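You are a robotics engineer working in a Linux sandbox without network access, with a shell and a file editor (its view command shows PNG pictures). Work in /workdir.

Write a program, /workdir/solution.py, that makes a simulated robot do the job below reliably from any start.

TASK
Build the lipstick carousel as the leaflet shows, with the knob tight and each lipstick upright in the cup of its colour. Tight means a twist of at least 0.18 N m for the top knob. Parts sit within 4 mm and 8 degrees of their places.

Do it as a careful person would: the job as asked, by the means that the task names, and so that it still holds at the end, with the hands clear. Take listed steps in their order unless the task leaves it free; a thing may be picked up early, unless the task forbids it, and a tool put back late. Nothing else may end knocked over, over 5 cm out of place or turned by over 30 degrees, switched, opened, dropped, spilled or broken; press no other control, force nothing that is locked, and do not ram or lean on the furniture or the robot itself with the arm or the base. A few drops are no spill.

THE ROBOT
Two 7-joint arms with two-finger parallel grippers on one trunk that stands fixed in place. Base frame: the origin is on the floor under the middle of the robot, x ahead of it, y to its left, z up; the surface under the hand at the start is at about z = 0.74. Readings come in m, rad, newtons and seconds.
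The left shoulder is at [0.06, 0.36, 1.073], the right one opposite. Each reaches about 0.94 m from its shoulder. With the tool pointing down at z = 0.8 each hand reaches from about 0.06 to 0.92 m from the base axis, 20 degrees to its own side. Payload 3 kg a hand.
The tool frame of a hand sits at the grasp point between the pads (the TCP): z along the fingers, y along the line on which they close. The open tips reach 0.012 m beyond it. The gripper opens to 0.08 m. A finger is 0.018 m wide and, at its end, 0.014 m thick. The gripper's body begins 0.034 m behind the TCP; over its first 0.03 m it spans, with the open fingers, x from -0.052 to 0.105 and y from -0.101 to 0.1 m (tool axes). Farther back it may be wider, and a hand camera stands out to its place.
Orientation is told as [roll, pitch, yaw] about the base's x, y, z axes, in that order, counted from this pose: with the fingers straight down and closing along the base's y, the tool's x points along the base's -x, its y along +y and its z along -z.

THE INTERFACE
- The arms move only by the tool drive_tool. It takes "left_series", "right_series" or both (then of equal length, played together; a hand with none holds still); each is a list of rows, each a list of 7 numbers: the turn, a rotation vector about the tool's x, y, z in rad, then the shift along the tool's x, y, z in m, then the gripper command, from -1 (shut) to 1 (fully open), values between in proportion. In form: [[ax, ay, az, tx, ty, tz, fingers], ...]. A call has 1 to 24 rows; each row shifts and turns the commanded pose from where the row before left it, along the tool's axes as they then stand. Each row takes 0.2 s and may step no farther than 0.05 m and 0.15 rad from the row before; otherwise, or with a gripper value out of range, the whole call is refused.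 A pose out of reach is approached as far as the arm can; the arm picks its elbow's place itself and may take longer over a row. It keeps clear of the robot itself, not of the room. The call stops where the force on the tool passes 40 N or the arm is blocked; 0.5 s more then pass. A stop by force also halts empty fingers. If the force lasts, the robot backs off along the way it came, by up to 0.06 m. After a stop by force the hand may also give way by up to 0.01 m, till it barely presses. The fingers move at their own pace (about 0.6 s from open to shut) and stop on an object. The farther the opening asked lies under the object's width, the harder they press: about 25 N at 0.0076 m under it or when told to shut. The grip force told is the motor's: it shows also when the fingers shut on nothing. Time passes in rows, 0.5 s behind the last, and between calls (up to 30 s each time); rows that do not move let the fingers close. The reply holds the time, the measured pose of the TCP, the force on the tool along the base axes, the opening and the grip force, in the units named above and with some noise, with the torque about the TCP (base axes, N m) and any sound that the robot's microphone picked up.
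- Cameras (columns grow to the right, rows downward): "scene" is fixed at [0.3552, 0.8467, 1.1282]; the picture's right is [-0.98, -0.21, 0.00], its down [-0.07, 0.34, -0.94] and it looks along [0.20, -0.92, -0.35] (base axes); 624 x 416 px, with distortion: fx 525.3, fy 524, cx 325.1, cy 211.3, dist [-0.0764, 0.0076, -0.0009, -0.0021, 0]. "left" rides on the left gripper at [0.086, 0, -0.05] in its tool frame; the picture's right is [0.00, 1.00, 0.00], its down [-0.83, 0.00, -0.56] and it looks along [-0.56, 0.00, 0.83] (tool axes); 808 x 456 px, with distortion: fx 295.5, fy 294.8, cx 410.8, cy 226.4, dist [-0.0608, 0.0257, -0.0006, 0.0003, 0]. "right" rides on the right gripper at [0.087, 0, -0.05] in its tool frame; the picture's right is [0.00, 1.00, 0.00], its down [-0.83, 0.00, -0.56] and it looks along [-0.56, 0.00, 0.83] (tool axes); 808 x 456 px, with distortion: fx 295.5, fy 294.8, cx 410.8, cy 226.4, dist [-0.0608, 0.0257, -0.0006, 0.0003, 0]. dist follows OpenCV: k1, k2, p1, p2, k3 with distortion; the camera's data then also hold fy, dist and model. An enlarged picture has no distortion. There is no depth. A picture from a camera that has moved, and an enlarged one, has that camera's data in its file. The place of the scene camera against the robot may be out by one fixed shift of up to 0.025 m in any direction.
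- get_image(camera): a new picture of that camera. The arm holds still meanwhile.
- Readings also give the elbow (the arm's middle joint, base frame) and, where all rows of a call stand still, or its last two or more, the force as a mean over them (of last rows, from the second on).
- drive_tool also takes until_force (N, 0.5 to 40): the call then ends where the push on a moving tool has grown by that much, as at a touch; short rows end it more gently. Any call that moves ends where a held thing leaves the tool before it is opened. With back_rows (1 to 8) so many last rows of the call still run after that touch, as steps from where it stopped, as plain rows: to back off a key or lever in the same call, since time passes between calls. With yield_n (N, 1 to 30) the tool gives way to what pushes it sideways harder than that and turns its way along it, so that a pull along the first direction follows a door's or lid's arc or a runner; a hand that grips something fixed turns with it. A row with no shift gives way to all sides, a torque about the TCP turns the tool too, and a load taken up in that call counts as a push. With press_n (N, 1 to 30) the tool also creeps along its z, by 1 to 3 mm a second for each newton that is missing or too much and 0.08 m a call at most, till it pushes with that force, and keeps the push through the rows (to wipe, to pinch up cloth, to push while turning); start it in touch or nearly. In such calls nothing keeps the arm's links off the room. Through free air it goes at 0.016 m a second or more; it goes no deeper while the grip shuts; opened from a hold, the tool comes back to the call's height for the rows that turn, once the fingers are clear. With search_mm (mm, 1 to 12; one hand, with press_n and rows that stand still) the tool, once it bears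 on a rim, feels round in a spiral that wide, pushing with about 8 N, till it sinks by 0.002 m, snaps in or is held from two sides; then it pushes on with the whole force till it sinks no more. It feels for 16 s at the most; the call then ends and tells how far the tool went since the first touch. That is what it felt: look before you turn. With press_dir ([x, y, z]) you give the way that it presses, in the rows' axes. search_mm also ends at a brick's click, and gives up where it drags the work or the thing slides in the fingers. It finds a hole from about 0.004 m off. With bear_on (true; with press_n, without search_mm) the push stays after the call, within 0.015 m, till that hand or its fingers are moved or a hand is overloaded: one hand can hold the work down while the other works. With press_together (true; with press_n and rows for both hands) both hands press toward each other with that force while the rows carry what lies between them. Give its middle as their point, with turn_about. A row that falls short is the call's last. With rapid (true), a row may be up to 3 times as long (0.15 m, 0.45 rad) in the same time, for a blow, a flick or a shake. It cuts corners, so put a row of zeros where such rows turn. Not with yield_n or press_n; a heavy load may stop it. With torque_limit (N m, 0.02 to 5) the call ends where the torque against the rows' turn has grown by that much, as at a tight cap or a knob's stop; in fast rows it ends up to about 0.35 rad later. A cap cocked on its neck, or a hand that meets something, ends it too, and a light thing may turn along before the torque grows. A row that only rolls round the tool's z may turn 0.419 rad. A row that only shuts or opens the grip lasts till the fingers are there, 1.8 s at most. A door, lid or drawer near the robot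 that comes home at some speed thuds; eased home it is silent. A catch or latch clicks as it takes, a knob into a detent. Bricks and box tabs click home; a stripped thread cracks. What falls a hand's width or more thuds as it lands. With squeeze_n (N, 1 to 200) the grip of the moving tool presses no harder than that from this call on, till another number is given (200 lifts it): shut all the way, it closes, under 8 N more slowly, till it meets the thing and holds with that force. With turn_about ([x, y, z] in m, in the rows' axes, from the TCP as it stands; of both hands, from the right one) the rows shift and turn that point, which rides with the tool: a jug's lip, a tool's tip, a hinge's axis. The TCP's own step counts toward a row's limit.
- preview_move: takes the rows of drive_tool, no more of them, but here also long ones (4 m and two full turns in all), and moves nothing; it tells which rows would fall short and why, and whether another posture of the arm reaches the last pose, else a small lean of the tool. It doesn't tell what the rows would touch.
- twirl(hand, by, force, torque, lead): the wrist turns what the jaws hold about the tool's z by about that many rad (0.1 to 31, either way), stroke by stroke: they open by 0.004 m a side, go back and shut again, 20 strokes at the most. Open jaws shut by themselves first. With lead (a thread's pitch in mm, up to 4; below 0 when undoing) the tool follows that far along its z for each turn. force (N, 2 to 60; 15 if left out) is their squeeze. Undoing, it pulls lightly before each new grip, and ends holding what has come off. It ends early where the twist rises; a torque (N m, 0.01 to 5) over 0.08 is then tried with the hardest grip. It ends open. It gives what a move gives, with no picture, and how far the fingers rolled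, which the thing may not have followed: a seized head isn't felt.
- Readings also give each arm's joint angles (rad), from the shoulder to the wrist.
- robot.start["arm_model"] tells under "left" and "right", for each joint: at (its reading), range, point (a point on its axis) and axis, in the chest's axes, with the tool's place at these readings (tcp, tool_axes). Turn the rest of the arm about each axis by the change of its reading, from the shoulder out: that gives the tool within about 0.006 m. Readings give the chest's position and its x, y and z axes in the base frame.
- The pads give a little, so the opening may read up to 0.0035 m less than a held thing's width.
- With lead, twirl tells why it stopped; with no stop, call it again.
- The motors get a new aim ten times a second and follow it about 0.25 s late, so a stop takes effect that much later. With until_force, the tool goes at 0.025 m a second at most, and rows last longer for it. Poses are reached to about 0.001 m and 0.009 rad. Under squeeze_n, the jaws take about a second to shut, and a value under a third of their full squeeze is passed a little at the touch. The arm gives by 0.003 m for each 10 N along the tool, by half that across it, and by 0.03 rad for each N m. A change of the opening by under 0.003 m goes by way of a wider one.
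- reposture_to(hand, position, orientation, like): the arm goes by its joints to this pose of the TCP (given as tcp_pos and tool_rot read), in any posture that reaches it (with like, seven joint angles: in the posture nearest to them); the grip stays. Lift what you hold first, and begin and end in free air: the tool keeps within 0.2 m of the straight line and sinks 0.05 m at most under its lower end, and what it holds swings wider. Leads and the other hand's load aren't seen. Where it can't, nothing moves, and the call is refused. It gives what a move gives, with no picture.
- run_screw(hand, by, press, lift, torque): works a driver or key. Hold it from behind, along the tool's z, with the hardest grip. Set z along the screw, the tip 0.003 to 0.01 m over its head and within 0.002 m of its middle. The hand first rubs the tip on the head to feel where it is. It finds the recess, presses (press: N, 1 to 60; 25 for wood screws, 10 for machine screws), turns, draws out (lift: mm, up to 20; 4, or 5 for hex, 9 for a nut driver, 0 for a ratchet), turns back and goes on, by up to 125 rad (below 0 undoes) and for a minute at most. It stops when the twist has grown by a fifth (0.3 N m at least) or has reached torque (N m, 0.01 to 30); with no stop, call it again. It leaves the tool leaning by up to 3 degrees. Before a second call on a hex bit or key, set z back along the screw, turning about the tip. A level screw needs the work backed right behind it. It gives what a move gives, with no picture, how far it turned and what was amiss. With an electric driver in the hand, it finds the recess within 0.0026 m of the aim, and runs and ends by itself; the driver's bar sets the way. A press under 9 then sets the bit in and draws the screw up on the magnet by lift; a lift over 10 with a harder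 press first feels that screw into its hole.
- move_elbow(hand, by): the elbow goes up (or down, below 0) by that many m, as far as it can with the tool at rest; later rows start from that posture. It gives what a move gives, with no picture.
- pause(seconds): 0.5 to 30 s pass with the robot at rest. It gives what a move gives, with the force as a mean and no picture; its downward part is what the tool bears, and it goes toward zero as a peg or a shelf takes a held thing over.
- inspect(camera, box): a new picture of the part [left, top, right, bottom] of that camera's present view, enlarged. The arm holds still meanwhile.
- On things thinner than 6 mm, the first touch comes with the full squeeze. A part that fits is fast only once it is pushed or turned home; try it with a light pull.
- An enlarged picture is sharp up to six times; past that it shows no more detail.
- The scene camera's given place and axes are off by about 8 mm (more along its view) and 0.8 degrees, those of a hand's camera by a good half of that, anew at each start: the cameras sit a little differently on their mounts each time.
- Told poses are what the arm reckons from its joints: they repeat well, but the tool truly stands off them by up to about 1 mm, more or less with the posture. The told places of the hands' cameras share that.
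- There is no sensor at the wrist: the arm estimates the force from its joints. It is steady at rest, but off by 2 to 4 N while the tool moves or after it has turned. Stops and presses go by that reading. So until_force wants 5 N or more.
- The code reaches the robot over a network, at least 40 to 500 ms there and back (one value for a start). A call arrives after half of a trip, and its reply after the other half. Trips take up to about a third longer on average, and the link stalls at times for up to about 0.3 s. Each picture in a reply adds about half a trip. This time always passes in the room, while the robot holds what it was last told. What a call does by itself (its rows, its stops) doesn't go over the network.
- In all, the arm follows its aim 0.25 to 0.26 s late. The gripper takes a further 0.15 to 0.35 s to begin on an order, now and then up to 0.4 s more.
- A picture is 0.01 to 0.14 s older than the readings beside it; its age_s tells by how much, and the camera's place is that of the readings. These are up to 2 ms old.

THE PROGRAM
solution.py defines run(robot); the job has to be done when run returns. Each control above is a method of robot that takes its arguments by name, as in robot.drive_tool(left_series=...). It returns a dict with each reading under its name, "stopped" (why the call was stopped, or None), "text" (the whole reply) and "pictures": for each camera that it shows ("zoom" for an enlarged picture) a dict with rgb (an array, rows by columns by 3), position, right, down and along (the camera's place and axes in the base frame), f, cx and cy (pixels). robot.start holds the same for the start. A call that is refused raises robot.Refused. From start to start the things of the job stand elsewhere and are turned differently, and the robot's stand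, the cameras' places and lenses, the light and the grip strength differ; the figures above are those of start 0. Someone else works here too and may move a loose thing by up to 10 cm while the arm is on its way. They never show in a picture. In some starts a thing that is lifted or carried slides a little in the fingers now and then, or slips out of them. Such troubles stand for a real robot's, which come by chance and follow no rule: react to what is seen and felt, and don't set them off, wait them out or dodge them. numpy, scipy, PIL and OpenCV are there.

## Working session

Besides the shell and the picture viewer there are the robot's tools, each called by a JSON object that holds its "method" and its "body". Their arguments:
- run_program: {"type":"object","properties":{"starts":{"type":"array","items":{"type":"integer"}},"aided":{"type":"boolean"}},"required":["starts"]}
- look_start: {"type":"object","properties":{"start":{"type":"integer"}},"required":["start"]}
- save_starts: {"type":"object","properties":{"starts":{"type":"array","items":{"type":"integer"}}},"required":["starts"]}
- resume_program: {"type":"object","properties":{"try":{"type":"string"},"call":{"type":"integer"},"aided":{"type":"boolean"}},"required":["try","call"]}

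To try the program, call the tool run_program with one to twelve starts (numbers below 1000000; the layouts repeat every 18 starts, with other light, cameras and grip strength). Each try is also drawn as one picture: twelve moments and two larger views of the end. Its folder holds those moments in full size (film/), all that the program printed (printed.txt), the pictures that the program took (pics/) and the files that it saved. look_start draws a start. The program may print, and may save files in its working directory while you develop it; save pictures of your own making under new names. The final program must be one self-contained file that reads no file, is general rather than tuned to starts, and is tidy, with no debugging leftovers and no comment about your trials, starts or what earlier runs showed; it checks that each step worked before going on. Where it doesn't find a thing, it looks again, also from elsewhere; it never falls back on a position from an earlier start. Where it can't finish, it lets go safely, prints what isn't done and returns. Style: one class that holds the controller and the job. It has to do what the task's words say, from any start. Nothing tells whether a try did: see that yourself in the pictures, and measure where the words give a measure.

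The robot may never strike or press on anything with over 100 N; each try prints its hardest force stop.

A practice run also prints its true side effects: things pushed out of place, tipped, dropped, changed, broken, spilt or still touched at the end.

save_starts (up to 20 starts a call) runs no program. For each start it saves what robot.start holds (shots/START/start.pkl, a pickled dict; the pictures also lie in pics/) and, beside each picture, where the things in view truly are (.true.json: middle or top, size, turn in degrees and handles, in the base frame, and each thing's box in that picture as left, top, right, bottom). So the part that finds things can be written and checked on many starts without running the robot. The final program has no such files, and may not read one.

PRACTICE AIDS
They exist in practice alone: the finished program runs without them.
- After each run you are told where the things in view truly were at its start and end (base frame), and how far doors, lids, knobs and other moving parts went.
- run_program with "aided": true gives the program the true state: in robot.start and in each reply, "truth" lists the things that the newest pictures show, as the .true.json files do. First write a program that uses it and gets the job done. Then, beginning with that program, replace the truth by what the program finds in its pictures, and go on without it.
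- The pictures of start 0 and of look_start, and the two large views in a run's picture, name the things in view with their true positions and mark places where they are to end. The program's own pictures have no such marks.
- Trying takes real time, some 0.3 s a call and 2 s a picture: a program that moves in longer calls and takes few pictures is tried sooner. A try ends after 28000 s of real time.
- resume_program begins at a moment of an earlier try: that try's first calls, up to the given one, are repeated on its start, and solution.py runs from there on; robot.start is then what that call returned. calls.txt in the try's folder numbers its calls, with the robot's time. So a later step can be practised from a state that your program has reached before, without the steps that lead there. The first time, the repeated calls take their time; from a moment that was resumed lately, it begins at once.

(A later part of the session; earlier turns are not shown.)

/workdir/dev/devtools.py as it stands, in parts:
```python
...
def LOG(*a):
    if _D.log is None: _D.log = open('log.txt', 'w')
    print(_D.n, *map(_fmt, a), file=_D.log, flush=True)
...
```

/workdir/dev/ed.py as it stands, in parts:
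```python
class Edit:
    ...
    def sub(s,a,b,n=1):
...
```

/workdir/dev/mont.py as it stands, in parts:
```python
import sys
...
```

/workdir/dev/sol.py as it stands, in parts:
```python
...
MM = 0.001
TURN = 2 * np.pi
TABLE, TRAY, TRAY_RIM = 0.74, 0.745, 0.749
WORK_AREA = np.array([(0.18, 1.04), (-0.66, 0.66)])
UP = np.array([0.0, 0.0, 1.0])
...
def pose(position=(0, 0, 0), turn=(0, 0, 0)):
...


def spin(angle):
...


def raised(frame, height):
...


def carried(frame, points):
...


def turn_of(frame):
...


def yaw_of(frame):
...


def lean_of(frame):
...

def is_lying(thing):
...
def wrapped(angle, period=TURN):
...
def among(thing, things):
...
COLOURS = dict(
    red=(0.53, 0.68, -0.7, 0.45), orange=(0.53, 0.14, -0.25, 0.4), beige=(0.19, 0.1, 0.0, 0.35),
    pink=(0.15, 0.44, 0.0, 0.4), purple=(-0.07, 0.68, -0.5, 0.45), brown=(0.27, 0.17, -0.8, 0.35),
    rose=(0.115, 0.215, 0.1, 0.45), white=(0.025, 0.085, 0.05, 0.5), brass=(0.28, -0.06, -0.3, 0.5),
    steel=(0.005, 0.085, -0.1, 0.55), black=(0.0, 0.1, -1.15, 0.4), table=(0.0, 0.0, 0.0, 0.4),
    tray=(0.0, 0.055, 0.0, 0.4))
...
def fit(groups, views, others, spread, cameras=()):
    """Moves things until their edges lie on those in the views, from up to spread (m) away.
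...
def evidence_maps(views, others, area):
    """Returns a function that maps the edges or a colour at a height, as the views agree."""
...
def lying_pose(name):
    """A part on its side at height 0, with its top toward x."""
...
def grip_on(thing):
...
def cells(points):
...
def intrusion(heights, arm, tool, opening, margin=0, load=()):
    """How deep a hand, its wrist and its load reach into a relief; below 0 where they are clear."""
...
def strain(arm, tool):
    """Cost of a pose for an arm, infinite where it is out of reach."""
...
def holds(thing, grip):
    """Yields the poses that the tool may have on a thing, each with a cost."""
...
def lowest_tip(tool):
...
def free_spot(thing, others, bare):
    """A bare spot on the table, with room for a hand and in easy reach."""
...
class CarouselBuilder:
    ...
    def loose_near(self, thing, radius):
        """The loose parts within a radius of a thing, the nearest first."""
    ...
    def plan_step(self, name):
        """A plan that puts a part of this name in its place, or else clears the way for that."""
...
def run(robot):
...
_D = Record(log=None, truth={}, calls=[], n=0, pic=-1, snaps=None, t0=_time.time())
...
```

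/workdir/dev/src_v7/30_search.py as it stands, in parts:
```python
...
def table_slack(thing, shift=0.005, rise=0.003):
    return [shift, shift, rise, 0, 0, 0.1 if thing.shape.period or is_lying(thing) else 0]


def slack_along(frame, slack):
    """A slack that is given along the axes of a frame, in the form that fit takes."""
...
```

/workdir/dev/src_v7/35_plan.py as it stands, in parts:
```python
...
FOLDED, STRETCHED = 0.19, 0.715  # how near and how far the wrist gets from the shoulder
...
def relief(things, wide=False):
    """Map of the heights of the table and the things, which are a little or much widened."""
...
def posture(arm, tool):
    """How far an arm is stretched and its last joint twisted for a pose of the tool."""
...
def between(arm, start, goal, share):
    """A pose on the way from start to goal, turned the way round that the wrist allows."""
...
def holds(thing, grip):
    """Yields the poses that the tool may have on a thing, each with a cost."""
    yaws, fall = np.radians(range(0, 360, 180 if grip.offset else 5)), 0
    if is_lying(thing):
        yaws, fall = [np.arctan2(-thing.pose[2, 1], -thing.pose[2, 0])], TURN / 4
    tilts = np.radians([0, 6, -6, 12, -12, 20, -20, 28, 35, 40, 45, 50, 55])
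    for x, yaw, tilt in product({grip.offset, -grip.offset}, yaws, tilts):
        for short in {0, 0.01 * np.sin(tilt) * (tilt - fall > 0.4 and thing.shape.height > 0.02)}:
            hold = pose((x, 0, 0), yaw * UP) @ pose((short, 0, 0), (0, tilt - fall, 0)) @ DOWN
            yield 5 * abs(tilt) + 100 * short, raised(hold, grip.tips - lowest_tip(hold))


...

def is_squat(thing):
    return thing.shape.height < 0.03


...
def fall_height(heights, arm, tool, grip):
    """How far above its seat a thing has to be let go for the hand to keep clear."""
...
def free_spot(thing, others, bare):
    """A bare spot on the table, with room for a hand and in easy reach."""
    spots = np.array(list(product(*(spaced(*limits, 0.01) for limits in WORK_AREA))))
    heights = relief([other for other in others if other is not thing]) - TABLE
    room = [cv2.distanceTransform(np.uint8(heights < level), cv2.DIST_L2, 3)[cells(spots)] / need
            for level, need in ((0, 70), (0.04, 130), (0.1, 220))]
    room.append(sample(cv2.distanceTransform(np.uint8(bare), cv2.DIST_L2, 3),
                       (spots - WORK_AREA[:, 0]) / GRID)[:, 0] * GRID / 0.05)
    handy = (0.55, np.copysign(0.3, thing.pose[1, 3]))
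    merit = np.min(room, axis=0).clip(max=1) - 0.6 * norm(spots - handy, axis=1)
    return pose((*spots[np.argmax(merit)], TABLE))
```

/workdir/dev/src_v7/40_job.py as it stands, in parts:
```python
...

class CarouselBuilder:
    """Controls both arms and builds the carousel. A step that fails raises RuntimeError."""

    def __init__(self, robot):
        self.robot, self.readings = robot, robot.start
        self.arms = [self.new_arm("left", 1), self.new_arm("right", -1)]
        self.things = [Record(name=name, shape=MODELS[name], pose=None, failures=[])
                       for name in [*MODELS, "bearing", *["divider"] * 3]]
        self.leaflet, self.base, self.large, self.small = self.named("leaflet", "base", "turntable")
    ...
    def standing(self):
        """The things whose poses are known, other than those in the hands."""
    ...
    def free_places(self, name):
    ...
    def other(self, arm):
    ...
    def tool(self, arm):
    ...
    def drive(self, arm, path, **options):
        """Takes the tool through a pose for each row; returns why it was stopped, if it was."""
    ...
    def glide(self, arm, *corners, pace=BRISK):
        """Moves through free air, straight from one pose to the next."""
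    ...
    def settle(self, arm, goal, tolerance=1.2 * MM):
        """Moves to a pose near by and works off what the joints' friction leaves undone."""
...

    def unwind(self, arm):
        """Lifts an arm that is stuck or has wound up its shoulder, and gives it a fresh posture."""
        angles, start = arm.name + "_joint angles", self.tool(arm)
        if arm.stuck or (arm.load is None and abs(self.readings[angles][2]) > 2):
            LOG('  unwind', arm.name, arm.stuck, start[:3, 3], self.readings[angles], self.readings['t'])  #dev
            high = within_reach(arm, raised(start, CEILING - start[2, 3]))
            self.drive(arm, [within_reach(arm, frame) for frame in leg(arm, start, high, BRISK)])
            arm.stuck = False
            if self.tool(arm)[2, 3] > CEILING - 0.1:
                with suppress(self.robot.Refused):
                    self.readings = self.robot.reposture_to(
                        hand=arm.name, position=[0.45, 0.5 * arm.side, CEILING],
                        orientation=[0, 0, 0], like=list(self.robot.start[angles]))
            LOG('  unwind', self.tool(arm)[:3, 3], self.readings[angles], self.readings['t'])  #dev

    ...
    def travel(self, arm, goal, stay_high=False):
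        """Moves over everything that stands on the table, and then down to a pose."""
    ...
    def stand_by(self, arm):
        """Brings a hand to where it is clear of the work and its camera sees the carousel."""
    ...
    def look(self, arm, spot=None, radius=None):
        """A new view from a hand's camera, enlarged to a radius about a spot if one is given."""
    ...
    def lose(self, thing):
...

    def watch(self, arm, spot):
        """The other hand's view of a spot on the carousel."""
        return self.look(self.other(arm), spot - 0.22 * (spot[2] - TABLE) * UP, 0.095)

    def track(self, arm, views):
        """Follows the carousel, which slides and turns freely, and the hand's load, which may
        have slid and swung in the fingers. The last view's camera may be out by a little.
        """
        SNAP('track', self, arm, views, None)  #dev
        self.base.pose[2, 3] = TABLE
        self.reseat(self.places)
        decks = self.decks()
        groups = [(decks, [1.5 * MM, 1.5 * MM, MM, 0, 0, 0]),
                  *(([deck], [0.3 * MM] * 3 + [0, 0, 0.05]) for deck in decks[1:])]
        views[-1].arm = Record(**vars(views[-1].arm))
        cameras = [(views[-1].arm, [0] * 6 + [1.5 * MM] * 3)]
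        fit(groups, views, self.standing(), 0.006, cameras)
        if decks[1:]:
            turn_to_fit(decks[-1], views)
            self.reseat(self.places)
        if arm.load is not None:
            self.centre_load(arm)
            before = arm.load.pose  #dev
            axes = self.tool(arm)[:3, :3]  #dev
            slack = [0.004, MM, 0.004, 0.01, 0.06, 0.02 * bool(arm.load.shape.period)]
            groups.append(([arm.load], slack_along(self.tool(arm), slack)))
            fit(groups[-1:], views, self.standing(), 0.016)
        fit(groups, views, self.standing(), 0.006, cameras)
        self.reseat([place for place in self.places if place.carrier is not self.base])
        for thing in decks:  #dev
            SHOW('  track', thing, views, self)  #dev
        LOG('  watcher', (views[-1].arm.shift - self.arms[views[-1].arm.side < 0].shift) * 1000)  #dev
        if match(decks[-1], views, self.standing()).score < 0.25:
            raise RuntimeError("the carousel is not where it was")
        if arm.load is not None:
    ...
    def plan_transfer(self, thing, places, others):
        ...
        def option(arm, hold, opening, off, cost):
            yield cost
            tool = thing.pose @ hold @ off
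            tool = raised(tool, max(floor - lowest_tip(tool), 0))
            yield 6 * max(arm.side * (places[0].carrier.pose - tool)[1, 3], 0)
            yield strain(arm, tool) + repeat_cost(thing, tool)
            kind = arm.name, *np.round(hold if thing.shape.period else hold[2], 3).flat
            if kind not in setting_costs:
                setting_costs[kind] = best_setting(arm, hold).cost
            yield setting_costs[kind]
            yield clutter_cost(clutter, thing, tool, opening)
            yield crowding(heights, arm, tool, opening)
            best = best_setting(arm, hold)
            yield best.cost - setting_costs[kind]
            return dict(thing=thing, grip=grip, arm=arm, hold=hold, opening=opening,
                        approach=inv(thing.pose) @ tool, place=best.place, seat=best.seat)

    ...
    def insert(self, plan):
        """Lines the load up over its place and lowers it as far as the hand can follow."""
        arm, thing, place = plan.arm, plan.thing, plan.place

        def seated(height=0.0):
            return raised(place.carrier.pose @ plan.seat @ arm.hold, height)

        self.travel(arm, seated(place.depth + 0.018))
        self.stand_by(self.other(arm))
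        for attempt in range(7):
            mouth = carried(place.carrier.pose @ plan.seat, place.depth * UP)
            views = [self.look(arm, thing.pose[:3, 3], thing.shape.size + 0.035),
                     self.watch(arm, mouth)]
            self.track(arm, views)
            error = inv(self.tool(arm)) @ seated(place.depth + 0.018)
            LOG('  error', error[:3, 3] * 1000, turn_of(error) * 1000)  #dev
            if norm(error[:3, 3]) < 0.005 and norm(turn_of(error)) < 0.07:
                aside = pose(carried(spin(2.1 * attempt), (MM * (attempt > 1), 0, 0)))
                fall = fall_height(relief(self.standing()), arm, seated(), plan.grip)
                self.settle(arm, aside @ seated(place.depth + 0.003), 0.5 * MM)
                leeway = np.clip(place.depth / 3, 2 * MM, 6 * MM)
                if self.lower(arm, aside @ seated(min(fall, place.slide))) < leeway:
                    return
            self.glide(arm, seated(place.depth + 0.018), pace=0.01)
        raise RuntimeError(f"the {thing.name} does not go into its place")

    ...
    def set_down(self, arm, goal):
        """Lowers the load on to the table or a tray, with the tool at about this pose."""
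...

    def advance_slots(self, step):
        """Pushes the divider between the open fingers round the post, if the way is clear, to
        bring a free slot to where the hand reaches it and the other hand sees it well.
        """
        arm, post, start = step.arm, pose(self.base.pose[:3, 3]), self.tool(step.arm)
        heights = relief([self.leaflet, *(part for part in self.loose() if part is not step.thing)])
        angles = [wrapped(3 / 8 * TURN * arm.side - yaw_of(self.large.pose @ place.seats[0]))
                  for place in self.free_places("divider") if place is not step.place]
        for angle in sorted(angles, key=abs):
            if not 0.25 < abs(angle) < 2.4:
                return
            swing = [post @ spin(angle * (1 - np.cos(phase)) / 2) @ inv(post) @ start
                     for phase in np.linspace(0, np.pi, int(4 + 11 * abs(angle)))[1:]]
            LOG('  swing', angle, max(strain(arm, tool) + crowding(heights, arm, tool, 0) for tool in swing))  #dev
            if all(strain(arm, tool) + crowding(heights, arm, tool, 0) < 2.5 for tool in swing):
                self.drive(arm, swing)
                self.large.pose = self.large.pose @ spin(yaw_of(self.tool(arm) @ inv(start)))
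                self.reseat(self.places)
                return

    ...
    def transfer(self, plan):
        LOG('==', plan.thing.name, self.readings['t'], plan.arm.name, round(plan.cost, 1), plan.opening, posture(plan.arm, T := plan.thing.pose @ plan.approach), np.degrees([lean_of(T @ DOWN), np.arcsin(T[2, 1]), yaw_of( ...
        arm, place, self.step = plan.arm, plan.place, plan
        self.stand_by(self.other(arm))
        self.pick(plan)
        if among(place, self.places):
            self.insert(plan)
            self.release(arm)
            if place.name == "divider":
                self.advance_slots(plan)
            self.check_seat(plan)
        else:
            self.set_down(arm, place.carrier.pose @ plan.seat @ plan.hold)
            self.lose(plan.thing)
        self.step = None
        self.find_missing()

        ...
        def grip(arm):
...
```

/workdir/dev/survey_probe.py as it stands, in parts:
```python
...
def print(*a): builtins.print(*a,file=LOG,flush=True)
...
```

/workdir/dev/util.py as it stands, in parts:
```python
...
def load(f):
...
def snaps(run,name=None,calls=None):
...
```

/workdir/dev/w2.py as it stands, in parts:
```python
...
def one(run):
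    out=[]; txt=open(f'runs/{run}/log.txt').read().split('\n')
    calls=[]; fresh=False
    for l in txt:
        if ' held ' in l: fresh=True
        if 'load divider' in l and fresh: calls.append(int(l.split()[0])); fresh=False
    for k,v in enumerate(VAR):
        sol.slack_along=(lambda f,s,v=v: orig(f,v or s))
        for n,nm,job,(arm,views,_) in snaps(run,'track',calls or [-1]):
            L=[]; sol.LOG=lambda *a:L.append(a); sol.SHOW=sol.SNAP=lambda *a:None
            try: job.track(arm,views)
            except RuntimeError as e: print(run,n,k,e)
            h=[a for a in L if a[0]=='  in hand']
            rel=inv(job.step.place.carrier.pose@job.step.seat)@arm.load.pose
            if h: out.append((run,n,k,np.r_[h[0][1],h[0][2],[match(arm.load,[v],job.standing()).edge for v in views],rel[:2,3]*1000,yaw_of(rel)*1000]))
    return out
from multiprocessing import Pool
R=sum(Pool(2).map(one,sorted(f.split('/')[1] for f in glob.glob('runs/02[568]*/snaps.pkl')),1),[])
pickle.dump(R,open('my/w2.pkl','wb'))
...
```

View /workdir/my/a.png

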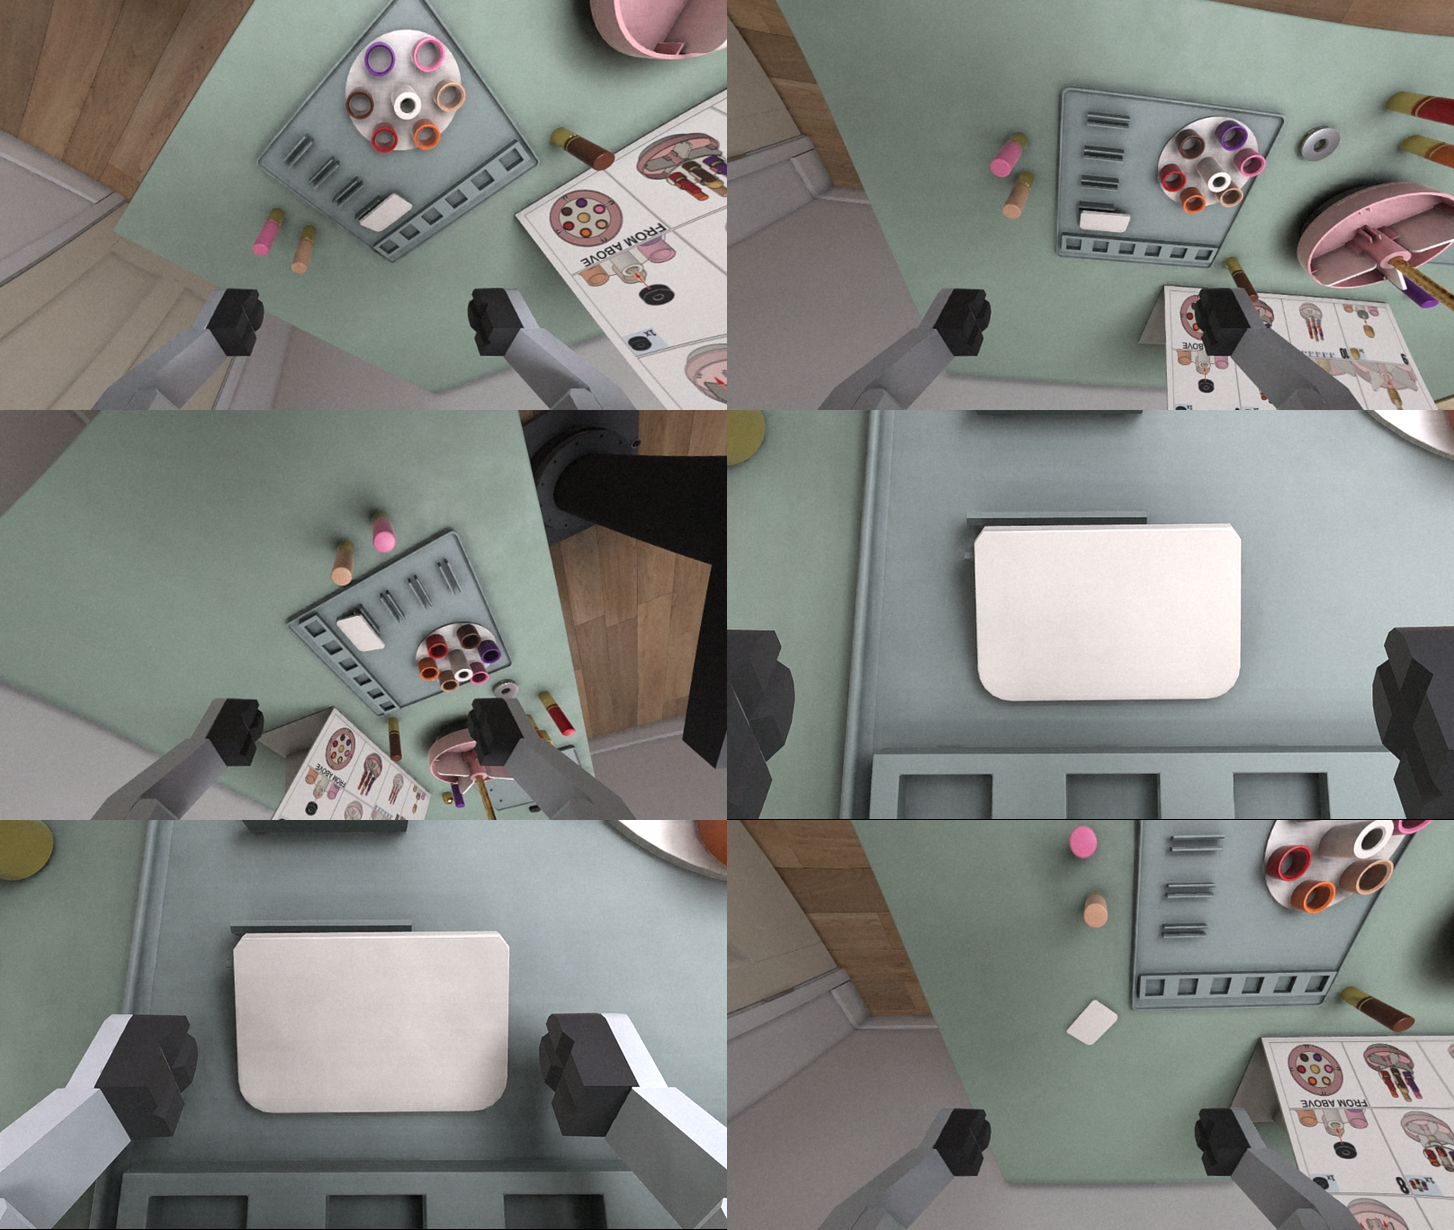

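```bash
cd /workdir/dev && cat > e.py <<'EOF'
from ed import Edit
with Edit('src/30_search.py') as e:
    e.sub('''    return [shift, shift, rise, 0, 0, 0.1 if thing.shape.period or is_lying(thing) else 0]
''','''    """How a thing may be off its pose on the table; a fallen one may be propped on a rim."""
    lean = 0.15 * is_lying(thing)
    return [shift, shift, rise, lean, lean, 0.1 if thing.shape.period or lean else 0]
''')
with Edit('src/35_plan.py') as e:
    e.between('    yaws, fall = np.radians','            hold = pose((x, 0, 0)','''    turns = [(yaw, 0) for yaw in np.radians(range(0, 360, 180 if grip.offset else 5))]
    if is_lying(thing):
        yaw, fall = np.arctan2(-thing.pose[2, 1], -thing.pose[2, 0]), lean_of(thing.pose)
        turns = [(yaw, fall), (yaw + np.pi, -fall)]
    tilts = np.radians([0, 6, -6, 12, -12, 20, -20, 28, 35, 40, 45, 50, 55])
    for x, (yaw, fall), tilt in product({grip.offset, -grip.offset}, turns, tilts):
        for short in {0, 0.01 * np.sin(tilt) * (tilt > 0.4 + abs(fall) and not is_flat(thing))}:
''')
    e.sub('''def is_squat(thing):''','''def is_flat(thing):
    return thing.shape.height < 0.02


def is_squat(thing):''')
    e.sub('''    """A bare spot on the table, with room for a hand and in easy reach."""
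''','''    """A bare spot on the table, with room for a hand and in easy reach. A thing that stands
    there already is given one nearer the middle, where the other arm reaches it too.
    """
''')
    e.sub('''    handy = (0.55, np.copysign(0.3, thing.pose[1, 3]))
    merit = np.min(room, axis=0).clip(max=1) - 0.6 * norm(spots - handy, axis=1)
    return pose((*spots[np.argmax(merit)], TABLE))
''','''    room = np.min(room, axis=0).clip(max=1)
    handy = (0.55, np.copysign(0.3, thing.pose[1, 3]))
    spot = spots[np.argmax(room - 0.6 * norm(spots - handy, axis=1))]
    if norm(spot - thing.pose[:2, 3]) < 0.05 and not is_lying(thing):
        spot = spots[np.argmax(room - 2 * norm(spots - (0.45, 0), axis=1))]
    return pose((*spot, TABLE))
''')
with Edit('src/40_job.py') as e:
    e.sub('''    def unwind(self, arm):''','''    def feel_in(self, arm, goal):
        """Lets a load that bears on a rim feel round for the hole; returns the height left."""
        start = self.tool(arm)
        self.drive(arm, [start] * 3, press_n=8, search_mm=4, press_dir=(-start[2, :3]).tolist())
        LOG('  feel', (self.tool(arm) - start)[:3, 3] * 1000, (self.tool(arm) - goal)[:3, 3] * 1000)  #dev
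        return (self.tool(arm) - goal)[2, 3]

    def unwind(self, arm):''')
    e.between('''        self.travel(arm, seated(place.depth + 0.018))''','''        raise RuntimeError(f"the {thing.name} does not go into''','''        self.travel(arm, seated(place.depth + 0.018))
        self.stand_by(self.other(arm))
        leeway, moves = np.clip(place.depth / 3, 2 * MM, 6 * MM), [self.lower]
        for _ in range(6):
            mouth = carried(place.carrier.pose @ plan.seat, place.depth * UP)
            self.track(arm, [self.look_at_load(arm), self.watch(arm, mouth)])
            error = inv(self.tool(arm)) @ seated(place.depth + 0.018)
            LOG('  error', error[:3, 3] * 1000, turn_of(error) * 1000)  #dev
            if norm(error[:3, 3]) < 0.005 and norm(turn_of(error)) < 0.07:
                MISALIGN(self, arm)  #dev
                fall = fall_height(relief(self.standing()), arm, seated(), plan.grip)
                self.settle(arm, seated(place.depth + 0.003), 0.5 * MM)
                if any(move(arm, seated(min(fall, place.slide))) < leeway for move in moves):
                    return
                moves = [self.lower, self.feel_in, self.feel_in]
            self.glide(arm, seated(place.depth + 0.018), pace=0.01)
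''')
    e.sub('''    def watch(self, arm, spot):''','''    def look_at_load(self, arm):
        return self.look(arm, arm.load.pose[:3, 3], arm.load.shape.size + 0.035)

    def load_slack(self, arm):
        """How a load may slide and swing in the fingers; a flat side lies square to the pads."""
        swivel = 0.006 if arm.load.name == "divider" else 0.02 * bool(arm.load.shape.period)
        return slack_along(self.tool(arm), [0.004, MM, 0.004, 0.01, 0.06, swivel])

    def watch(self, arm, spot):''')
    e.sub('''        """Follows the carousel, which slides and turns freely, and the hand's load, which may
        have slid and swung in the fingers. The last view's camera may be out by a little.
''','''        """Follows the carousel, which slides and turns freely, and the hand's load. The last
        view's camera may be out by a little.
''')
    e.sub('''        groups = [(decks, [1.5 * MM, 1.5 * MM, MM, 0, 0, 0]),
''','''        drift = 0.5 * MM if arm.load is self.large else 1.5 * MM  # it hides the base from its hand
        groups = [(decks, [drift, drift, MM, 0, 0, 0]),
''')
    e.sub('''            slack = [0.004, MM, 0.004, 0.01, 0.06, 0.02 * bool(arm.load.shape.period)]
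            groups.append(([arm.load], slack_along(self.tool(arm), slack)))
''','''            groups.append(([arm.load], self.load_slack(arm)))
''')
    e.sub('''        angles = [wrapped(3 / 8 * TURN * arm.side - yaw_of(self.large.pose @ place.seats[0]))
                  for place in self.free_places("divider") if place is not step.place]
''','''
        def swung(angle):
            return post @ spin(angle) @ inv(post) @ start

        here, aim = yaw_of(self.large.pose @ step.place.seats[0]), 3 / 8 * TURN * arm.side
        if posture(arm, swung(aim - here))[0] < FOLDED + 0.05:
            aim = here
        angles = [wrapped(aim - yaw_of(self.large.pose @ place.seats[0]))
                  for place in self.free_places("divider") if place is not step.place]
''')
    e.sub('''            swing = [post @ spin(angle * (1 - np.cos(phase)) / 2) @ inv(post) @ start
''','''            swing = [swung(angle * (1 - np.cos(phase)) / 2)
''')
    e.sub('''            self.set_down(arm, place.carrier.pose @ plan.seat @ plan.hold)
            self.lose(plan.thing)
''','''            self.set_aside(plan)
''')
    e.sub('''    def advance_slots(self, step):''','''    def set_aside(self, plan):
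        arm, thing = plan.arm, plan.thing
        before = thing.pose  #dev
        fit([([thing], self.load_slack(arm))], [self.look_at_load(arm)], self.standing(), 0.006)
        LOG('  aside', self.tool(arm)[:3, :3].T @ (thing.pose - before)[:3, 3] * 1000, self.tool(arm)[:3, :3].T @ turn_of(thing.pose @ inv(before)) * 1000)  #dev
        arm.hold = inv(thing.pose) @ self.tool(arm)
        self.set_down(arm, plan.place.carrier.pose @ plan.seat @ arm.hold)
        self.lose(thing)

    def advance_slots(self, step):''')
    e.sub('grip=grip, arm=arm, hold=hold, opening=opening,\n                        approach=inv(thing.pose) @ tool, place=best.place, seat=best.seat)','grip=grip, arm=arm, opening=opening,\n                        approach=inv(thing.pose) @ tool, place=best.place, seat=best.seat)')
EOF
python e.py; cd ..; echo 'def MISALIGN(job, arm): pass' >> dev/devtools.py; grep -n "plan.hold\|step.hold" src/*.py; ./build.sh
cat > dev/w3.py <<'EOF'
"replays the first tracks with the large turntable in hand, by drift; compares with the carousel's later place"
from util import *
import re
src=open('src/40_job.py').read()
def one(run):
    out=[]; txt=open(f'runs/{run}/log.txt').read().split('\n')
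    calls=[]; fresh=False
    for l in txt:
        if ' held ' in l: fresh=True
        if 'load large' in l and fresh: calls.append(int(l.split()[0])); fresh=False
    lows=[l.split(']')[0].split()[-1] for l in txt if ' lower ' in l and calls[-1]<int(l.split()[0])][:1]
    for d in (1.5,.8,.5,.2):
        ns=dict(vars(sol)); exec(src.replace('drift = 0.5 * MM',f'drift = {d} * MM'),ns)
        for n,nm,job,(arm,views,_) in snaps(run,'track',calls[-1:]):
            ns['LOG']=ns['SHOW']=ns['SNAP']=lambda *a:None
            b=job.base.pose.copy(); ns['CarouselBuilder'].track(job,arm,views)
            out.append(np.r_[(job.base.pose-b)[:2,3],(job.base.pose-arm.load.pose)[:2,3]]*1000)
    np.set_printoptions(precision=1)
    return f'{run} {lows} '+' '.join(map(str,out))
from multiprocessing import Pool
print('\n'.join(Pool(2).map(one,sorted(f.split('/')[1] for f in glob.glob('runs/02[568]*/snaps.pkl')),1)))
EOF
python dev/w3.py
```

```text
025_start199 ['51.6'] [0.9 1.  0.3 1.3] [0.9 0.4 0.3 0.7] [0.8 0.2 0.2 0.4] [ 0.5  0.  -0.   0.3]
025_start200 ['53.2'] [0.6 1.3 1.3 1.1] [0.5 0.5 1.3 0.3] [0.5 0.2 1.3 0. ] [ 0.3  0.   1.1 -0.2]
025_start201 ['-0.6'] [ 0.2  0.9 -1.6  1.5] [ 0.2  0.4 -1.6  1. ] [ 0.2  0.2 -1.7  0.8] [ 0.1  0.  -1.7  0.6]
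025_start202 ['-0.'] [ 0.1  1.2 -2.   0.8] [ 0.1  0.5 -2.   0.1] [ 0.1  0.2 -2.  -0.2] [ 0.1  0.  -2.1 -0.3]
025_start204 ['-1.1'] [-0.   1.7  1.   2.5] [-0.   0.7  1.   1.5] [-0.   0.3  1.   1.1] [-0.   0.1  1.   0.9]
025_start205 ['1.1511'] [ 0.4  1.2 -0.2  2.3] [ 0.4  0.5 -0.2  1.6] [ 0.4  0.2 -0.2  1.3] [ 0.2  0.  -0.3  1.1]
025_start210 ['-0.1'] [ 0.1  0.8 -0.2  2.3] [ 0.1  0.3 -0.2  1.8] [ 0.1  0.2 -0.2  1.6] [ 0.1  0.  -0.3  1.5]
025_start211 ['-0.2'] [ 0.7  1.3 -0.4  0.2] [ 0.7  0.5 -0.4 -0.6] [ 0.6  0.2 -0.4 -0.9] [ 0.4  0.  -0.6 -1.1]
025_start212 ['1.4'] [0.2 0.9 0.9 1.3] [0.2 0.4 0.9 0.7] [0.2 0.2 0.9 0.5] [0.1 0.  0.9 0.4]
025_start213 ['-0.5'] [-0.1  0.7 -0.4  0.6] [ 0.   0.3 -0.3  0.1] [ 0.   0.1 -0.3 -0. ] [ 0.   0.  -0.3 -0.1]
025_start214 ['-0.'] [0.9 0.8 0.9 0.4] [ 0.9  0.3  0.9 -0.1] [ 0.8  0.1  0.9 -0.2] [ 0.4  0.   0.6 -0.3]
026_start216 ['-0.5'] [-0.1  1.3 -1.5  0.9] [-0.1  0.5 -1.5  0.2] [-0.1  0.2 -1.5 -0.1] [-0.1  0.  -1.5 -0.3]
026_start218 ['-0.5'] [ 0.8  1.2 -0.1  1.1] [ 0.8  0.5 -0.2  0.4] [ 0.7  0.2 -0.2  0.2] [ 0.4  0.  -0.4 -0. ]
026_start221 ['0.6'] [ 0.6  1.  -0.2  0.9] [ 0.6  0.4 -0.2  0.3] [ 0.6  0.2 -0.3  0. ] [ 0.4  0.  -0.5 -0.1]
026_start224 ['0.8'] [ 0.   1.7 -0.8  3.1] [ 0.   0.7 -0.8  2.2] [ 0.   0.3 -0.8  1.8] [ 0.   0.1 -0.8  1.5]
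026_start225 ['52.3'] [ 0.7  1.3 -0.5  1.1] [ 0.7  0.6 -0.6  0.4] [ 0.6  0.2 -0.6  0.1] [ 0.4  0.  -0.8 -0.1]
026_start226 ['-0.2'] [-0.3  1.1 -0.9  1.1] [-0.3  0.4 -0.9  0.5] [-0.3  0.2 -0.8  0.2] [-0.2  0.  -0.8  0.1]
026_start227 ['-0.8'] [0.6 1.2 0.6 0.1] [ 0.6  0.5  0.6 -0.6] [ 0.6  0.2  0.5 -0.9] [ 0.3  0.   0.3 -1.1]
026_start229 ['0.8926'] [-0.4  0.9 -1.   0.8] [-0.3  0.4 -1.   0.2] [-0.3  0.2 -0.9  0. ] [-0.2  0.  -0.8 -0.1]
026_start231 ['2.2'] [ 0.1  0.9 -0.7  0.5] [ 0.2  0.4 -0.6  0. ] [ 0.2  0.2 -0.6 -0.2] [ 0.1  0.1 -0.7 -0.4]
026_start233 ['-0.4'] [-0.1  1.5 -1.   1.7] [-0.1  0.6 -1.   0.8] [-0.1  0.3 -1.   0.5] [-0.1  0.  -0.9  0.2]
026_start247 ['-0.2'] [ 0.   1.3 -1.2  1.4] [ 0.1  0.5 -1.2  0.6] [ 0.1  0.2 -1.2  0.3] [ 0.   0.  -1.2  0.1]
028_start252 ['-0.7'] [ 1.   0.6  2.1 -0.4] [ 0.9  0.3  2.1 -0.7] [ 0.8  0.1  2.1 -0.9] [ 0.3  0.   1.6 -1. ]
028_start253 ['54.7'] [0.8 2.  1.5 2.3] [0.7 0.8 1.5 1.1] [0.6 0.3 1.4 0.7] [0.4 0.1 1.2 0.4]
028_start254 ['0.6'] [ 0.1  1.4 -0.4  1.1] [ 0.1  0.6 -0.4  0.3] [ 0.1  0.3 -0.4 -0. ] [ 0.1  0.  -0.4 -0.3]
028_start256 ['0.6'] [ 0.5  1.2 -1.3  0.9] [ 0.5  0.5 -1.3  0.2] [ 0.4  0.2 -1.4 -0.1] [ 0.3  0.  -1.5 -0.3]
028_start257 ['0.3'] [ 0.3  1.  -0.3  2.3] [ 0.3  0.4 -0.3  1.8] [ 0.3  0.2 -0.3  1.5] [ 0.2  0.  -0.4  1.4]
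028_start259 ['-0.1'] [ 0.2  1.4 -0.4  1.4] [ 0.2  0.6 -0.4  0.6] [ 0.2  0.3 -0.4  0.2] [ 0.1  0.  -0.5  0. ]
028_start260 ['-0.9'] [2.1 1.5 1.6 1.2] [2.  0.6 1.5 0.3] [ 1.8  0.2  1.3 -0.1] [ 0.1  0.  -0.4 -0.3]
028_start261 ['-0.3'] [0.2 1.5 0.1 1.4] [0.2 0.6 0.1 0.5] [0.2 0.3 0.1 0.1] [ 0.1  0.   0.1 -0.1]
028_start263 ['0.'] [0.1 1.1 0.9 1.8] [0.1 0.5 0.8 1.1] [0.1 0.2 0.8 0.9] [0.  0.  0.8 0.7]
028_start265 ['-1.1'] [-0.2  0.8 -1.1  0.7] [-0.2  0.3 -1.1  0.3] [-0.1  0.1 -1.1  0.1] [-0.1  0.  -1.  -0. ]
028_start267 ['1.1'] [ 0.1  0.9 -3.1  0.7] [ 0.2  0.4 -3.1  0.2] [ 0.2  0.2 -3.1 -0. ] [ 0.1  0.  -3.1 -0.2]
```

```bash
cd /workdir && cat >> dev/util.py <<'EOF'
def with_maps(run,name='track'):
    "snaps with the survey's maps restored"
    import io
    for n,nm,job,a in snaps(run,'search_missing'):
        views,area=a; break
    maps=None
    for n,nm,job,a in snaps(run,name):
        sol._D.log=io.StringIO()
        if maps is None:
            for v in views: v.arm=job.arms[v.arm.side<0]
            ev=evidence_maps(views,job.standing(),WORK_AREA); cl=abs(ev(TABLE+.006,None))
            tb,tr=(ev(TRAY,list(COLOURS).index(c)) for c in('table','tray')); maps=cl,tr>np.maximum(.97*tb,.3),tb-cl>.35
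        job.clutter,job.trays,job.bare=maps
        yield n,nm,job,a
EOF
cat > dev/y1.py <<'EOF'
"can a fallen part be stood up? kinematic chains on the layouts"
from util import *
def one(run):
    rng=np.random.default_rng(1); done=set(); out=[]; t0=time.time()
    for n,nm,job,a in with_maps(run):
        st=job.step
        if st is None or a[0].load is None or st.thing.name in done or st.thing.name not in('divider','red lipstick','knob','sleeve'): continue
        t=st.thing; done.add(t.name); t.failures=[]; a[0].load=None; res=[]
        for k in range(3 if t.name in('divider','red lipstick') else 1):
            for _ in range(50):
                yaw=rng.uniform(0,TURN); t.pose=pose(st.origin[:3,3],yaw*UP)@pose((rng.uniform(.02,.07),0,0))@lying_pose(t.name)
                P=carried(t.pose,t.shape.cloud)
                if relief([o for o in job.standing() if o is not t])[cells(P)].max()<TABLE: break
            s=f'({t.pose[0,3]:.2f},{t.pose[1,3]:.2f},{np.degrees(wrapped(yaw)):.0f})'; keep=[(o,o.pose) for o in job.things]
            for _ in range(5):
                try: p=job.plan_step(t.name) if t.name!='divider' else next((p for p in map(job.plan_aside,job.loose_near(t,.13)) if p.cost<np.inf),None) if is_lying(t) else 0
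                except RuntimeError: p=None
                if p is None: s+=' FAIL'; break
                if p==0 or among(p.place,job.places): s+=' ok'; break
                p.thing.pose=p.place.carrier.pose@p.seat
                s+=' '+('other' if p.thing is not t else 'lay' if is_lying(t) else 'up')+f'{p.cost:.0f}'
                if not is_lying(p.thing): p.thing.pose=pose((*p.thing.pose[:2,3],TABLE),UP*yaw_of(p.thing.pose))
            for o,P in keep: o.pose=P
            res.append(s)
        out.append(f'   {t.name[:4]} '+' | '.join(res))
    print(run,round(time.time()-t0),*out,sep='\n',flush=True)
from multiprocessing import Pool
Pool(2).map(one,[r.split('/')[1] for r in sorted(glob.glob('runs/028_*'))][:int(sys.argv[1])],1)
EOF
time timeout 560 python dev/y1.py 8
```

```text
028_start253
16
   divi (0.48,-0.28,-176) up10 ok | (0.53,-0.31,-89) other3 other1 other0 other2 FAIL | (0.53,-0.29,-90) other1 other2 other2 other0 FAIL
   slee (0.50,-0.00,175) other3 FAIL
   knob (0.47,0.28,-14) FAIL
   red  (0.52,-0.38,-165) up6 ok | (0.53,-0.35,58) up60 ok | (0.53,-0.38,-174) up6 ok
028_start252
18
   divi (0.53,-0.38,-176) other1 other3 other0 other0 other1 | (0.58,-0.41,-89) other3 other2 other0 other2 other0 | (0.58,-0.39,-90) other3 other2 other0 other2 other0
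   slee (0.56,0.40,175) up3 ok
   knob (0.71,0.04,-14) FAIL
   red  (0.69,-0.23,-165) up8 ok | (0.71,-0.21,58) FAIL | (0.70,-0.23,-174) up7 ok
028_start254
17
   divi (0.47,-0.26,-89) other1 other2 other1 other0 up7 | (0.47,-0.24,-90) other1 other2 other1 FAIL | (0.48,-0.28,-70) other1 other2 other1 other1 FAIL
   slee (0.35,0.42,54) up16 ok
   knob (0.57,0.56,-38) up6 ok
   red  (0.33,-0.30,-148) FAIL | (0.31,-0.33,-118) FAIL | (0.33,-0.33,-62) up4 ok
028_start256
26
   divi (0.45,-0.28,-176) up6 ok | (0.48,-0.26,112) other2 other2 other2 FAIL | (0.49,-0.28,-162) other2 other2 other2 FAIL
   slee (0.44,0.26,-89) up17 ok
   knob (0.74,0.49,119) up3 ok
   red  (0.44,-0.39,109) up6 ok | (0.44,-0.39,48) up10 ok | (0.44,-0.40,73) up4 ok
028_start259
23
   divi (0.59,-0.19,52) up10 ok | (0.58,-0.22,48) other2 other0 other3 other1 FAIL | (0.57,-0.22,73) other2 other0 other3 other1 other3
   slee (0.67,0.27,-90) FAIL
   knob (0.68,0.44,175) up11 ok
   red  (0.63,-0.27,-14) up7 ok | (0.61,-0.26,-165) other0 other0 other0 up8 ok | (0.62,-0.24,58) other0 other0 FAIL
028_start257
40
   divi (0.54,-0.25,112) other3 other2 other2 other3 other9 | (0.55,-0.27,-162) other3 other2 up10 ok | (0.54,-0.25,109) other3 other2 other2 other3 other9
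   slee (0.94,0.36,48) FAIL
   knob (0.76,0.23,73) other2 FAIL
   red  (0.68,0.17,175) up11 ok | (0.73,0.16,-14) FAIL | (0.71,0.17,-165) FAIL
028_start260
15
   divi (0.58,-0.39,52) other2 other3 other0 FAIL | (0.56,-0.45,-62) other2 other1 up10 ok | (0.56,-0.46,-89) other2 other1 other1 other2 FAIL
   slee (0.46,-0.12,119) up15 ok
   knob (0.63,0.06,109) up5 ok
   red  (0.39,-0.45,48) other0 FAIL | (0.38,-0.45,73) other0 FAIL | (0.39,-0.45,-90) other0 up6 ok
028_start261
13
   divi (0.74,-0.37,52) other2 other2 FAIL | (0.72,-0.42,-62) other2 other2 other2 FAIL | (0.71,-0.43,-89) up7 ok
   slee (0.54,0.13,119) up6 ok
   knob (0.81,0.17,109) up14 ok
   red  (0.82,-0.15,73) other3 other3 FAIL | (0.82,-0.14,-90) other3 other3 FAIL | (0.79,-0.14,175) other3 other3 FAIL
real	1m26.596s
user	2m41.515s
sys	0m2.119s
```

```bash
cd /workdir && cat > dev/y2.py <<'EOF'
"why a fallen part has no plan"
from util import *
def why(job,t):
    others=[o for o in job.standing() if o is not t]; H=relief(others); grip=grip_on(t); floor=carried(t.pose,t.shape.cloud)[:,2].min()+1.5*MM
    best=[]
    for arm,(c,hold) in product(job.arms,holds(t,grip)):
        T=t.pose@hold; T=raised(T,max(floor-lowest_tip(T),0))
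        if strain(arm,T)==np.inf: continue
        best.append((intrusion(H,arm,T,grip.width+.008),arm,T))
    if not best: return 'unreachable'
    ok=[b for b in best if b[0]<=0]
    if ok: return f'pickable x{len(ok)} tilts {sorted({round(np.degrees(np.arcsin(b[2][2,0]))) for b in ok})} arms {set(b[1].name for b in ok)} spot {free_spot(t,others,job.bare)[:2,3]}'
    d,arm,T=min(best,key=lambda b:b[0])
    return f'blocked {d*1000:.0f} mm by '+','.join(f'{o.name}@{norm((o.pose-t.pose)[:2,3]):.2f}' for o in others if intrusion(relief([o]),arm,T,grip.width+.008)>0)
def one(run):
    rng=np.random.default_rng(int(run[-3:])); done=set(); out=[]; t0=time.time(); good=[]
    for n,nm,job,a in with_maps(run):
        st=job.step
        if st is None or a[0].load is None or st.thing.name in done or st.thing.name not in('divider','red lipstick','knob','sleeve'): continue
        t=st.thing; done.add(t.name); t.failures=[]; a[0].load=None
        if t.name=='divider' and len(job.free_places('divider'))>1: done.remove(t.name); continue
        for k in range(3 if t.name in('divider','red lipstick') else 1):
            for _ in range(50):
                yaw=rng.uniform(0,TURN); t.pose=pose(st.origin[:3,3],yaw*UP)@pose((rng.uniform(.02,.07),0,0))@lying_pose(t.name)
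                P=carried(t.pose,t.shape.cloud)
                if relief([o for o in job.standing() if o is not t])[cells(P)].max()<TABLE: break
            s=f'{t.name[:4]} ({t.pose[0,3]:.2f},{t.pose[1,3]:.2f},{np.degrees(wrapped(yaw)):.0f})'; keep=[(o,o.pose) for o in job.things]
            for _ in range(6):
                try: p=job.plan_step(t.name)
                except RuntimeError: s+=' FAIL '+why(job,t); break
                if among(p.place,job.places): s+=' ok'; break
                p.thing.pose=p.place.carrier.pose@p.seat
                s+=' '+('other' if p.thing is not t else 'lay' if is_lying(t) else 'up')+f'{p.cost:.0f}'
                if not is_lying(p.thing): p.thing.pose=pose((*p.thing.pose[:2,3],TABLE),UP*yaw_of(p.thing.pose))
            for o,P in keep: o.pose=P
            (good if s.endswith('ok') else out).append('   '+s)
    print(run,round(time.time()-t0),len(good),'ok:',[g.split(')')[1][1:-3] for g in good],flush=True); print(*out,sep='\n',flush=True)
from multiprocessing import Pool
Pool(2).map(one,[r.split('/')[1] for r in sorted(glob.glob('runs/028_*'))][:int(sys.argv[1])],1)
EOF
time timeout 560 python dev/y2.py 11
```

```text
028_start252 10 5 ok: ['up7', 'other2 up8', 'up15', 'up25', 'up8']
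   divi (0.55,-0.41,-70) other0 other0 FAIL pickable x21 tilts [-20, -12, -6, 0, 6, 12, 20, 28, 35, 40, 45, 50, 55] arms {'right'} spot [ 0.505 -0.485]
   red  (0.72,-0.22,34) FAIL blocked 19 mm by leaflet@0.22,purple lipstick@0.14
   red  (0.72,-0.25,-21) FAIL pickable x9 tilts [-20, -12, 12, 20, 28, 35, 40, 45, 50] arms {'right'} spot [ 0.565 -0.615]
028_start253 13 6 ok: ['up11', 'other0 other0 up7', 'lay18 up3', 'other0 up34', 'up5', 'up68']
   divi (0.50,-0.29,-56) other0 FAIL pickable x28 tilts [-20, -12, -6, 0, 6, 12, 20, 28, 35, 40, 45, 50] arms {'left', 'right'} spot [ 0.565 -0.505]
   slee (0.51,-0.00,173) other3 FAIL blocked 21 mm by large turntable@0.13,divider@0.10,divider@0.11
028_start254 10 7 ok: ['other2 up10', 'other2 up9', 'up24', 'up3', 'up6', 'up6', 'up38']
   divi (0.43,-0.24,-90) FAIL pickable x20 tilts [-20, -12, -6, 0, 6, 12, 20, 28, 35, 40, 45, 50] arms {'left', 'right'} spot [ 0.675 -0.315]
028_start256 9 8 ok: ['other0 other0 up6', 'up8', 'other0 up7', 'up5', 'up14', 'up5', 'up19', 'up26']

028_start257 7 3 ok: ['other0 up8', 'lay4 up3', 'up37']
   divi (0.62,-0.30,-162) other0 FAIL pickable x19 tilts [-20, -12, -6, 0, 6, 12, 20, 28, 35, 40, 45] arms {'right'} spot [ 0.655 -0.405]
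   divi (0.68,-0.29,-19) FAIL pickable x18 tilts [-20, -12, -6, 0, 6, 12, 20, 28, 35, 40] arms {'right'} spot [ 0.715 -0.415]
   slee (0.96,0.33,-3) FAIL unreachable
   red  (0.72,0.16,-21) FAIL blocked 48 mm by leaflet@0.13,large turntable@0.14,divider@0.10,small turntable@0.14
   red  (0.73,0.15,-38) FAIL blocked 59 mm by leaflet@0.11,large turntable@0.13,divider@0.09,small turntable@0.13,knob@0.13
028_start259 10 6 ok: ['up9', 'up8', 'up7', 'up16', 'up8', 'up6']
   red  (0.59,-0.28,-134) other0 other0 other1 FAIL pickable x11 tilts [-6, 0, 6, 12, 20, 28, 35, 40, 45, 50, 55] arms {'right'} spot [ 0.695 -0.325]
   red  (0.62,-0.25,53) other0 other0 other0 FAIL pickable x11 tilts [-20, -12, -6, 0, 6, 12, 20, 40, 45, 50, 55] arms {'right'} spot [ 0.585 -0.425]
028_start261 10 6 ok: ['up9', 'up7', 'up8', 'up5', 'up10', 'up13']
   red  (0.82,-0.13,-97) other3 other3 FAIL blocked 50 mm by leaflet@0.11
   red  (0.81,-0.12,112) other3 other3 FAIL pickable x4 tilts [-12, -6, 6, 12] arms {'right'} spot [ 0.585 -0.655]
028_start260 17 4 ok: ['other0 up9', 'other2 up7', 'lay5 up3', 'other0 up7']
   divi (0.48,-0.43,-108) other0 other1 other2 FAIL pickable x23 tilts [-20, -12, -6, 0, 6, 12, 20, 28, 35, 40, 45, 50, 55] arms {'right'} spot [0.395 0.045]
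   divi (0.48,-0.43,-168) other0 other1 other2 FAIL pickable x17 tilts [-20, -12, -6, 0, 6, 12, 20, 28, 35, 40, 45, 50, 55] arms {'right'} spot [0.395 0.045]
   red  (0.37,-0.45,177) other0 FAIL pickable x10 tilts [-20, -12, 12, 20, 28, 35, 40, 45, 50, 55] arms {'right'} spot [ 0.465 -0.625]
   red  (0.39,-0.45,168) other0 FAIL pickable x15 tilts [-20, -12, -6, 6, 12, 20, 28, 35, 40, 45, 50, 55] arms {'left', 'right'} spot [ 0.465 -0.625]
028_start263 8 0 ok: []
   divi (0.62,-0.27,121) other0 other0 FAIL pickable x25 tilts [-20, -12, -6, 0, 6, 12, 20, 28, 35, 40, 45, 50] arms {'left', 'right'} spot [ 0.575 -0.475]
   divi (0.64,-0.26,27) other0 FAIL pickable x18 tilts [-20, -12, -6, 0, 6, 12, 20, 28, 35, 40, 45] arms {'right'} spot [ 0.535 -0.515]
   divi (0.62,-0.27,116) other0 other0 FAIL pickable x24 tilts [-20, -12, -6, 0, 6, 12, 20, 28, 35, 40, 45, 50] arms {'left', 'right'} spot [ 0.575 -0.475]
028_start267 2 0 ok: []

028_start265 12 5 ok: ['lay15 up3', 'up8', 'up5', 'up5', 'other0 up6']
   divi (0.66,-0.28,114) other1 FAIL pickable x19 tilts [-20, -12, -6, 0, 6, 12, 20, 28, 35, 40, 45, 50] arms {'right'} spot [ 0.555 -0.515]
   divi (0.67,-0.31,-69) other0 other1 FAIL pickable x22 tilts [-20, -12, -6, 0, 6, 12, 20, 28, 35, 40, 45] arms {'right'} spot [ 0.795 -0.355]
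   divi (0.66,-0.29,-69) other1 other0 FAIL pickable x22 tilts [-20, -12, -6, 0, 6, 12, 20, 28, 35, 40, 45, 50, 55] arms {'right'} spot [ 0.815 -0.285]
real	0m56.397s
user	1m44.210s
sys	0m1.703s
```

```bash
cd /workdir/dev && cat > e.py <<'EOF'
from ed import Edit
with Edit('src/40_job.py') as e:
    e.sub('''            tool = thing.pose @ hold @ off
            tool = raised(tool, max(floor - lowest_tip(tool), 0))
''','''            tool = thing.pose @ hold @ off
            tool = raised(tool, max(floor - lowest_tip(tool), 0))
            hold = inv(thing.pose) @ tool @ inv(off)
''')
EOF
python e.py; cd ..; ./build.sh; time timeout 560 python dev/y2.py 11
```

```text
028_start252 9 7 ok: ['up7', 'lay3 up6', 'lay4 up6', 'up15', 'up25', 'lay5 up5', 'up8']
   red  (0.72,-0.22,34) FAIL blocked 19 mm by leaflet@0.22,purple lipstick@0.14
028_start253 12 7 ok: ['up11', 'lay5 up7', 'lay4 up7', 'lay16 up3', 'lay33 up5', 'up5', 'up68']
   slee (0.51,-0.00,173) other3 FAIL blocked 21 mm by large turntable@0.13,divider@0.10,divider@0.11
028_start256 8 8 ok: ['lay1 up6', 'up8', 'lay1 up6', 'up5', 'up14', 'up5', 'up19', 'up26']

028_start254 14 5 ok: ['up24', 'up3', 'up6', 'up6', 'up38']
   divi (0.41,-0.22,160) lay6 lay0 lay0 lay0 lay0 lay0
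   divi (0.43,-0.24,-90) lay3 lay0 lay0 lay0 lay0 lay0
   divi (0.41,-0.24,-152) lay5 lay0 lay0 lay0 lay0 lay0
028_start257 7 5 ok: ['lay4 up6', 'lay4 up6', 'lay5 up6', 'lay4 up3', 'up37']
   slee (0.96,0.33,-3) FAIL unreachable
   red  (0.72,0.16,-21) FAIL blocked 48 mm by leaflet@0.13,large turntable@0.14,divider@0.10,small turntable@0.14
   red  (0.73,0.15,-38) FAIL blocked 59 mm by leaflet@0.11,large turntable@0.13,divider@0.09,small turntable@0.13,knob@0.13
028_start259 8 8 ok: ['up9', 'up8', 'up7', 'up16', 'up8', 'other0 lay5 up5', 'lay4 up5', 'up6']

028_start260 11 8 ok: ['lay5 up6', 'lay7 up6', 'lay4 up6', 'lay7 up2', 'lay5 up3', 'lay3 up5', 'lay3 up5', 'other0 up7']

028_start261 10 7 ok: ['up9', 'up7', 'up8', 'up4', 'up10', 'other3 other3 lay16 up5', 'up13']
   red  (0.82,-0.13,-97) other3 other3 FAIL blocked 50 mm by leaflet@0.11
028_start263 5 3 ok: ['lay3 up6', 'lay3 up7', 'lay3 up6']

028_start267 2 0 ok: []

028_start265 9 8 ok: ['lay2 up6', 'lay4 up6', 'lay4 up6', 'lay13 up2', 'up8', 'up5', 'up5', 'lay4 up5']

real	0m51.526s
user	1m34.847s
sys	0m1.236s
```

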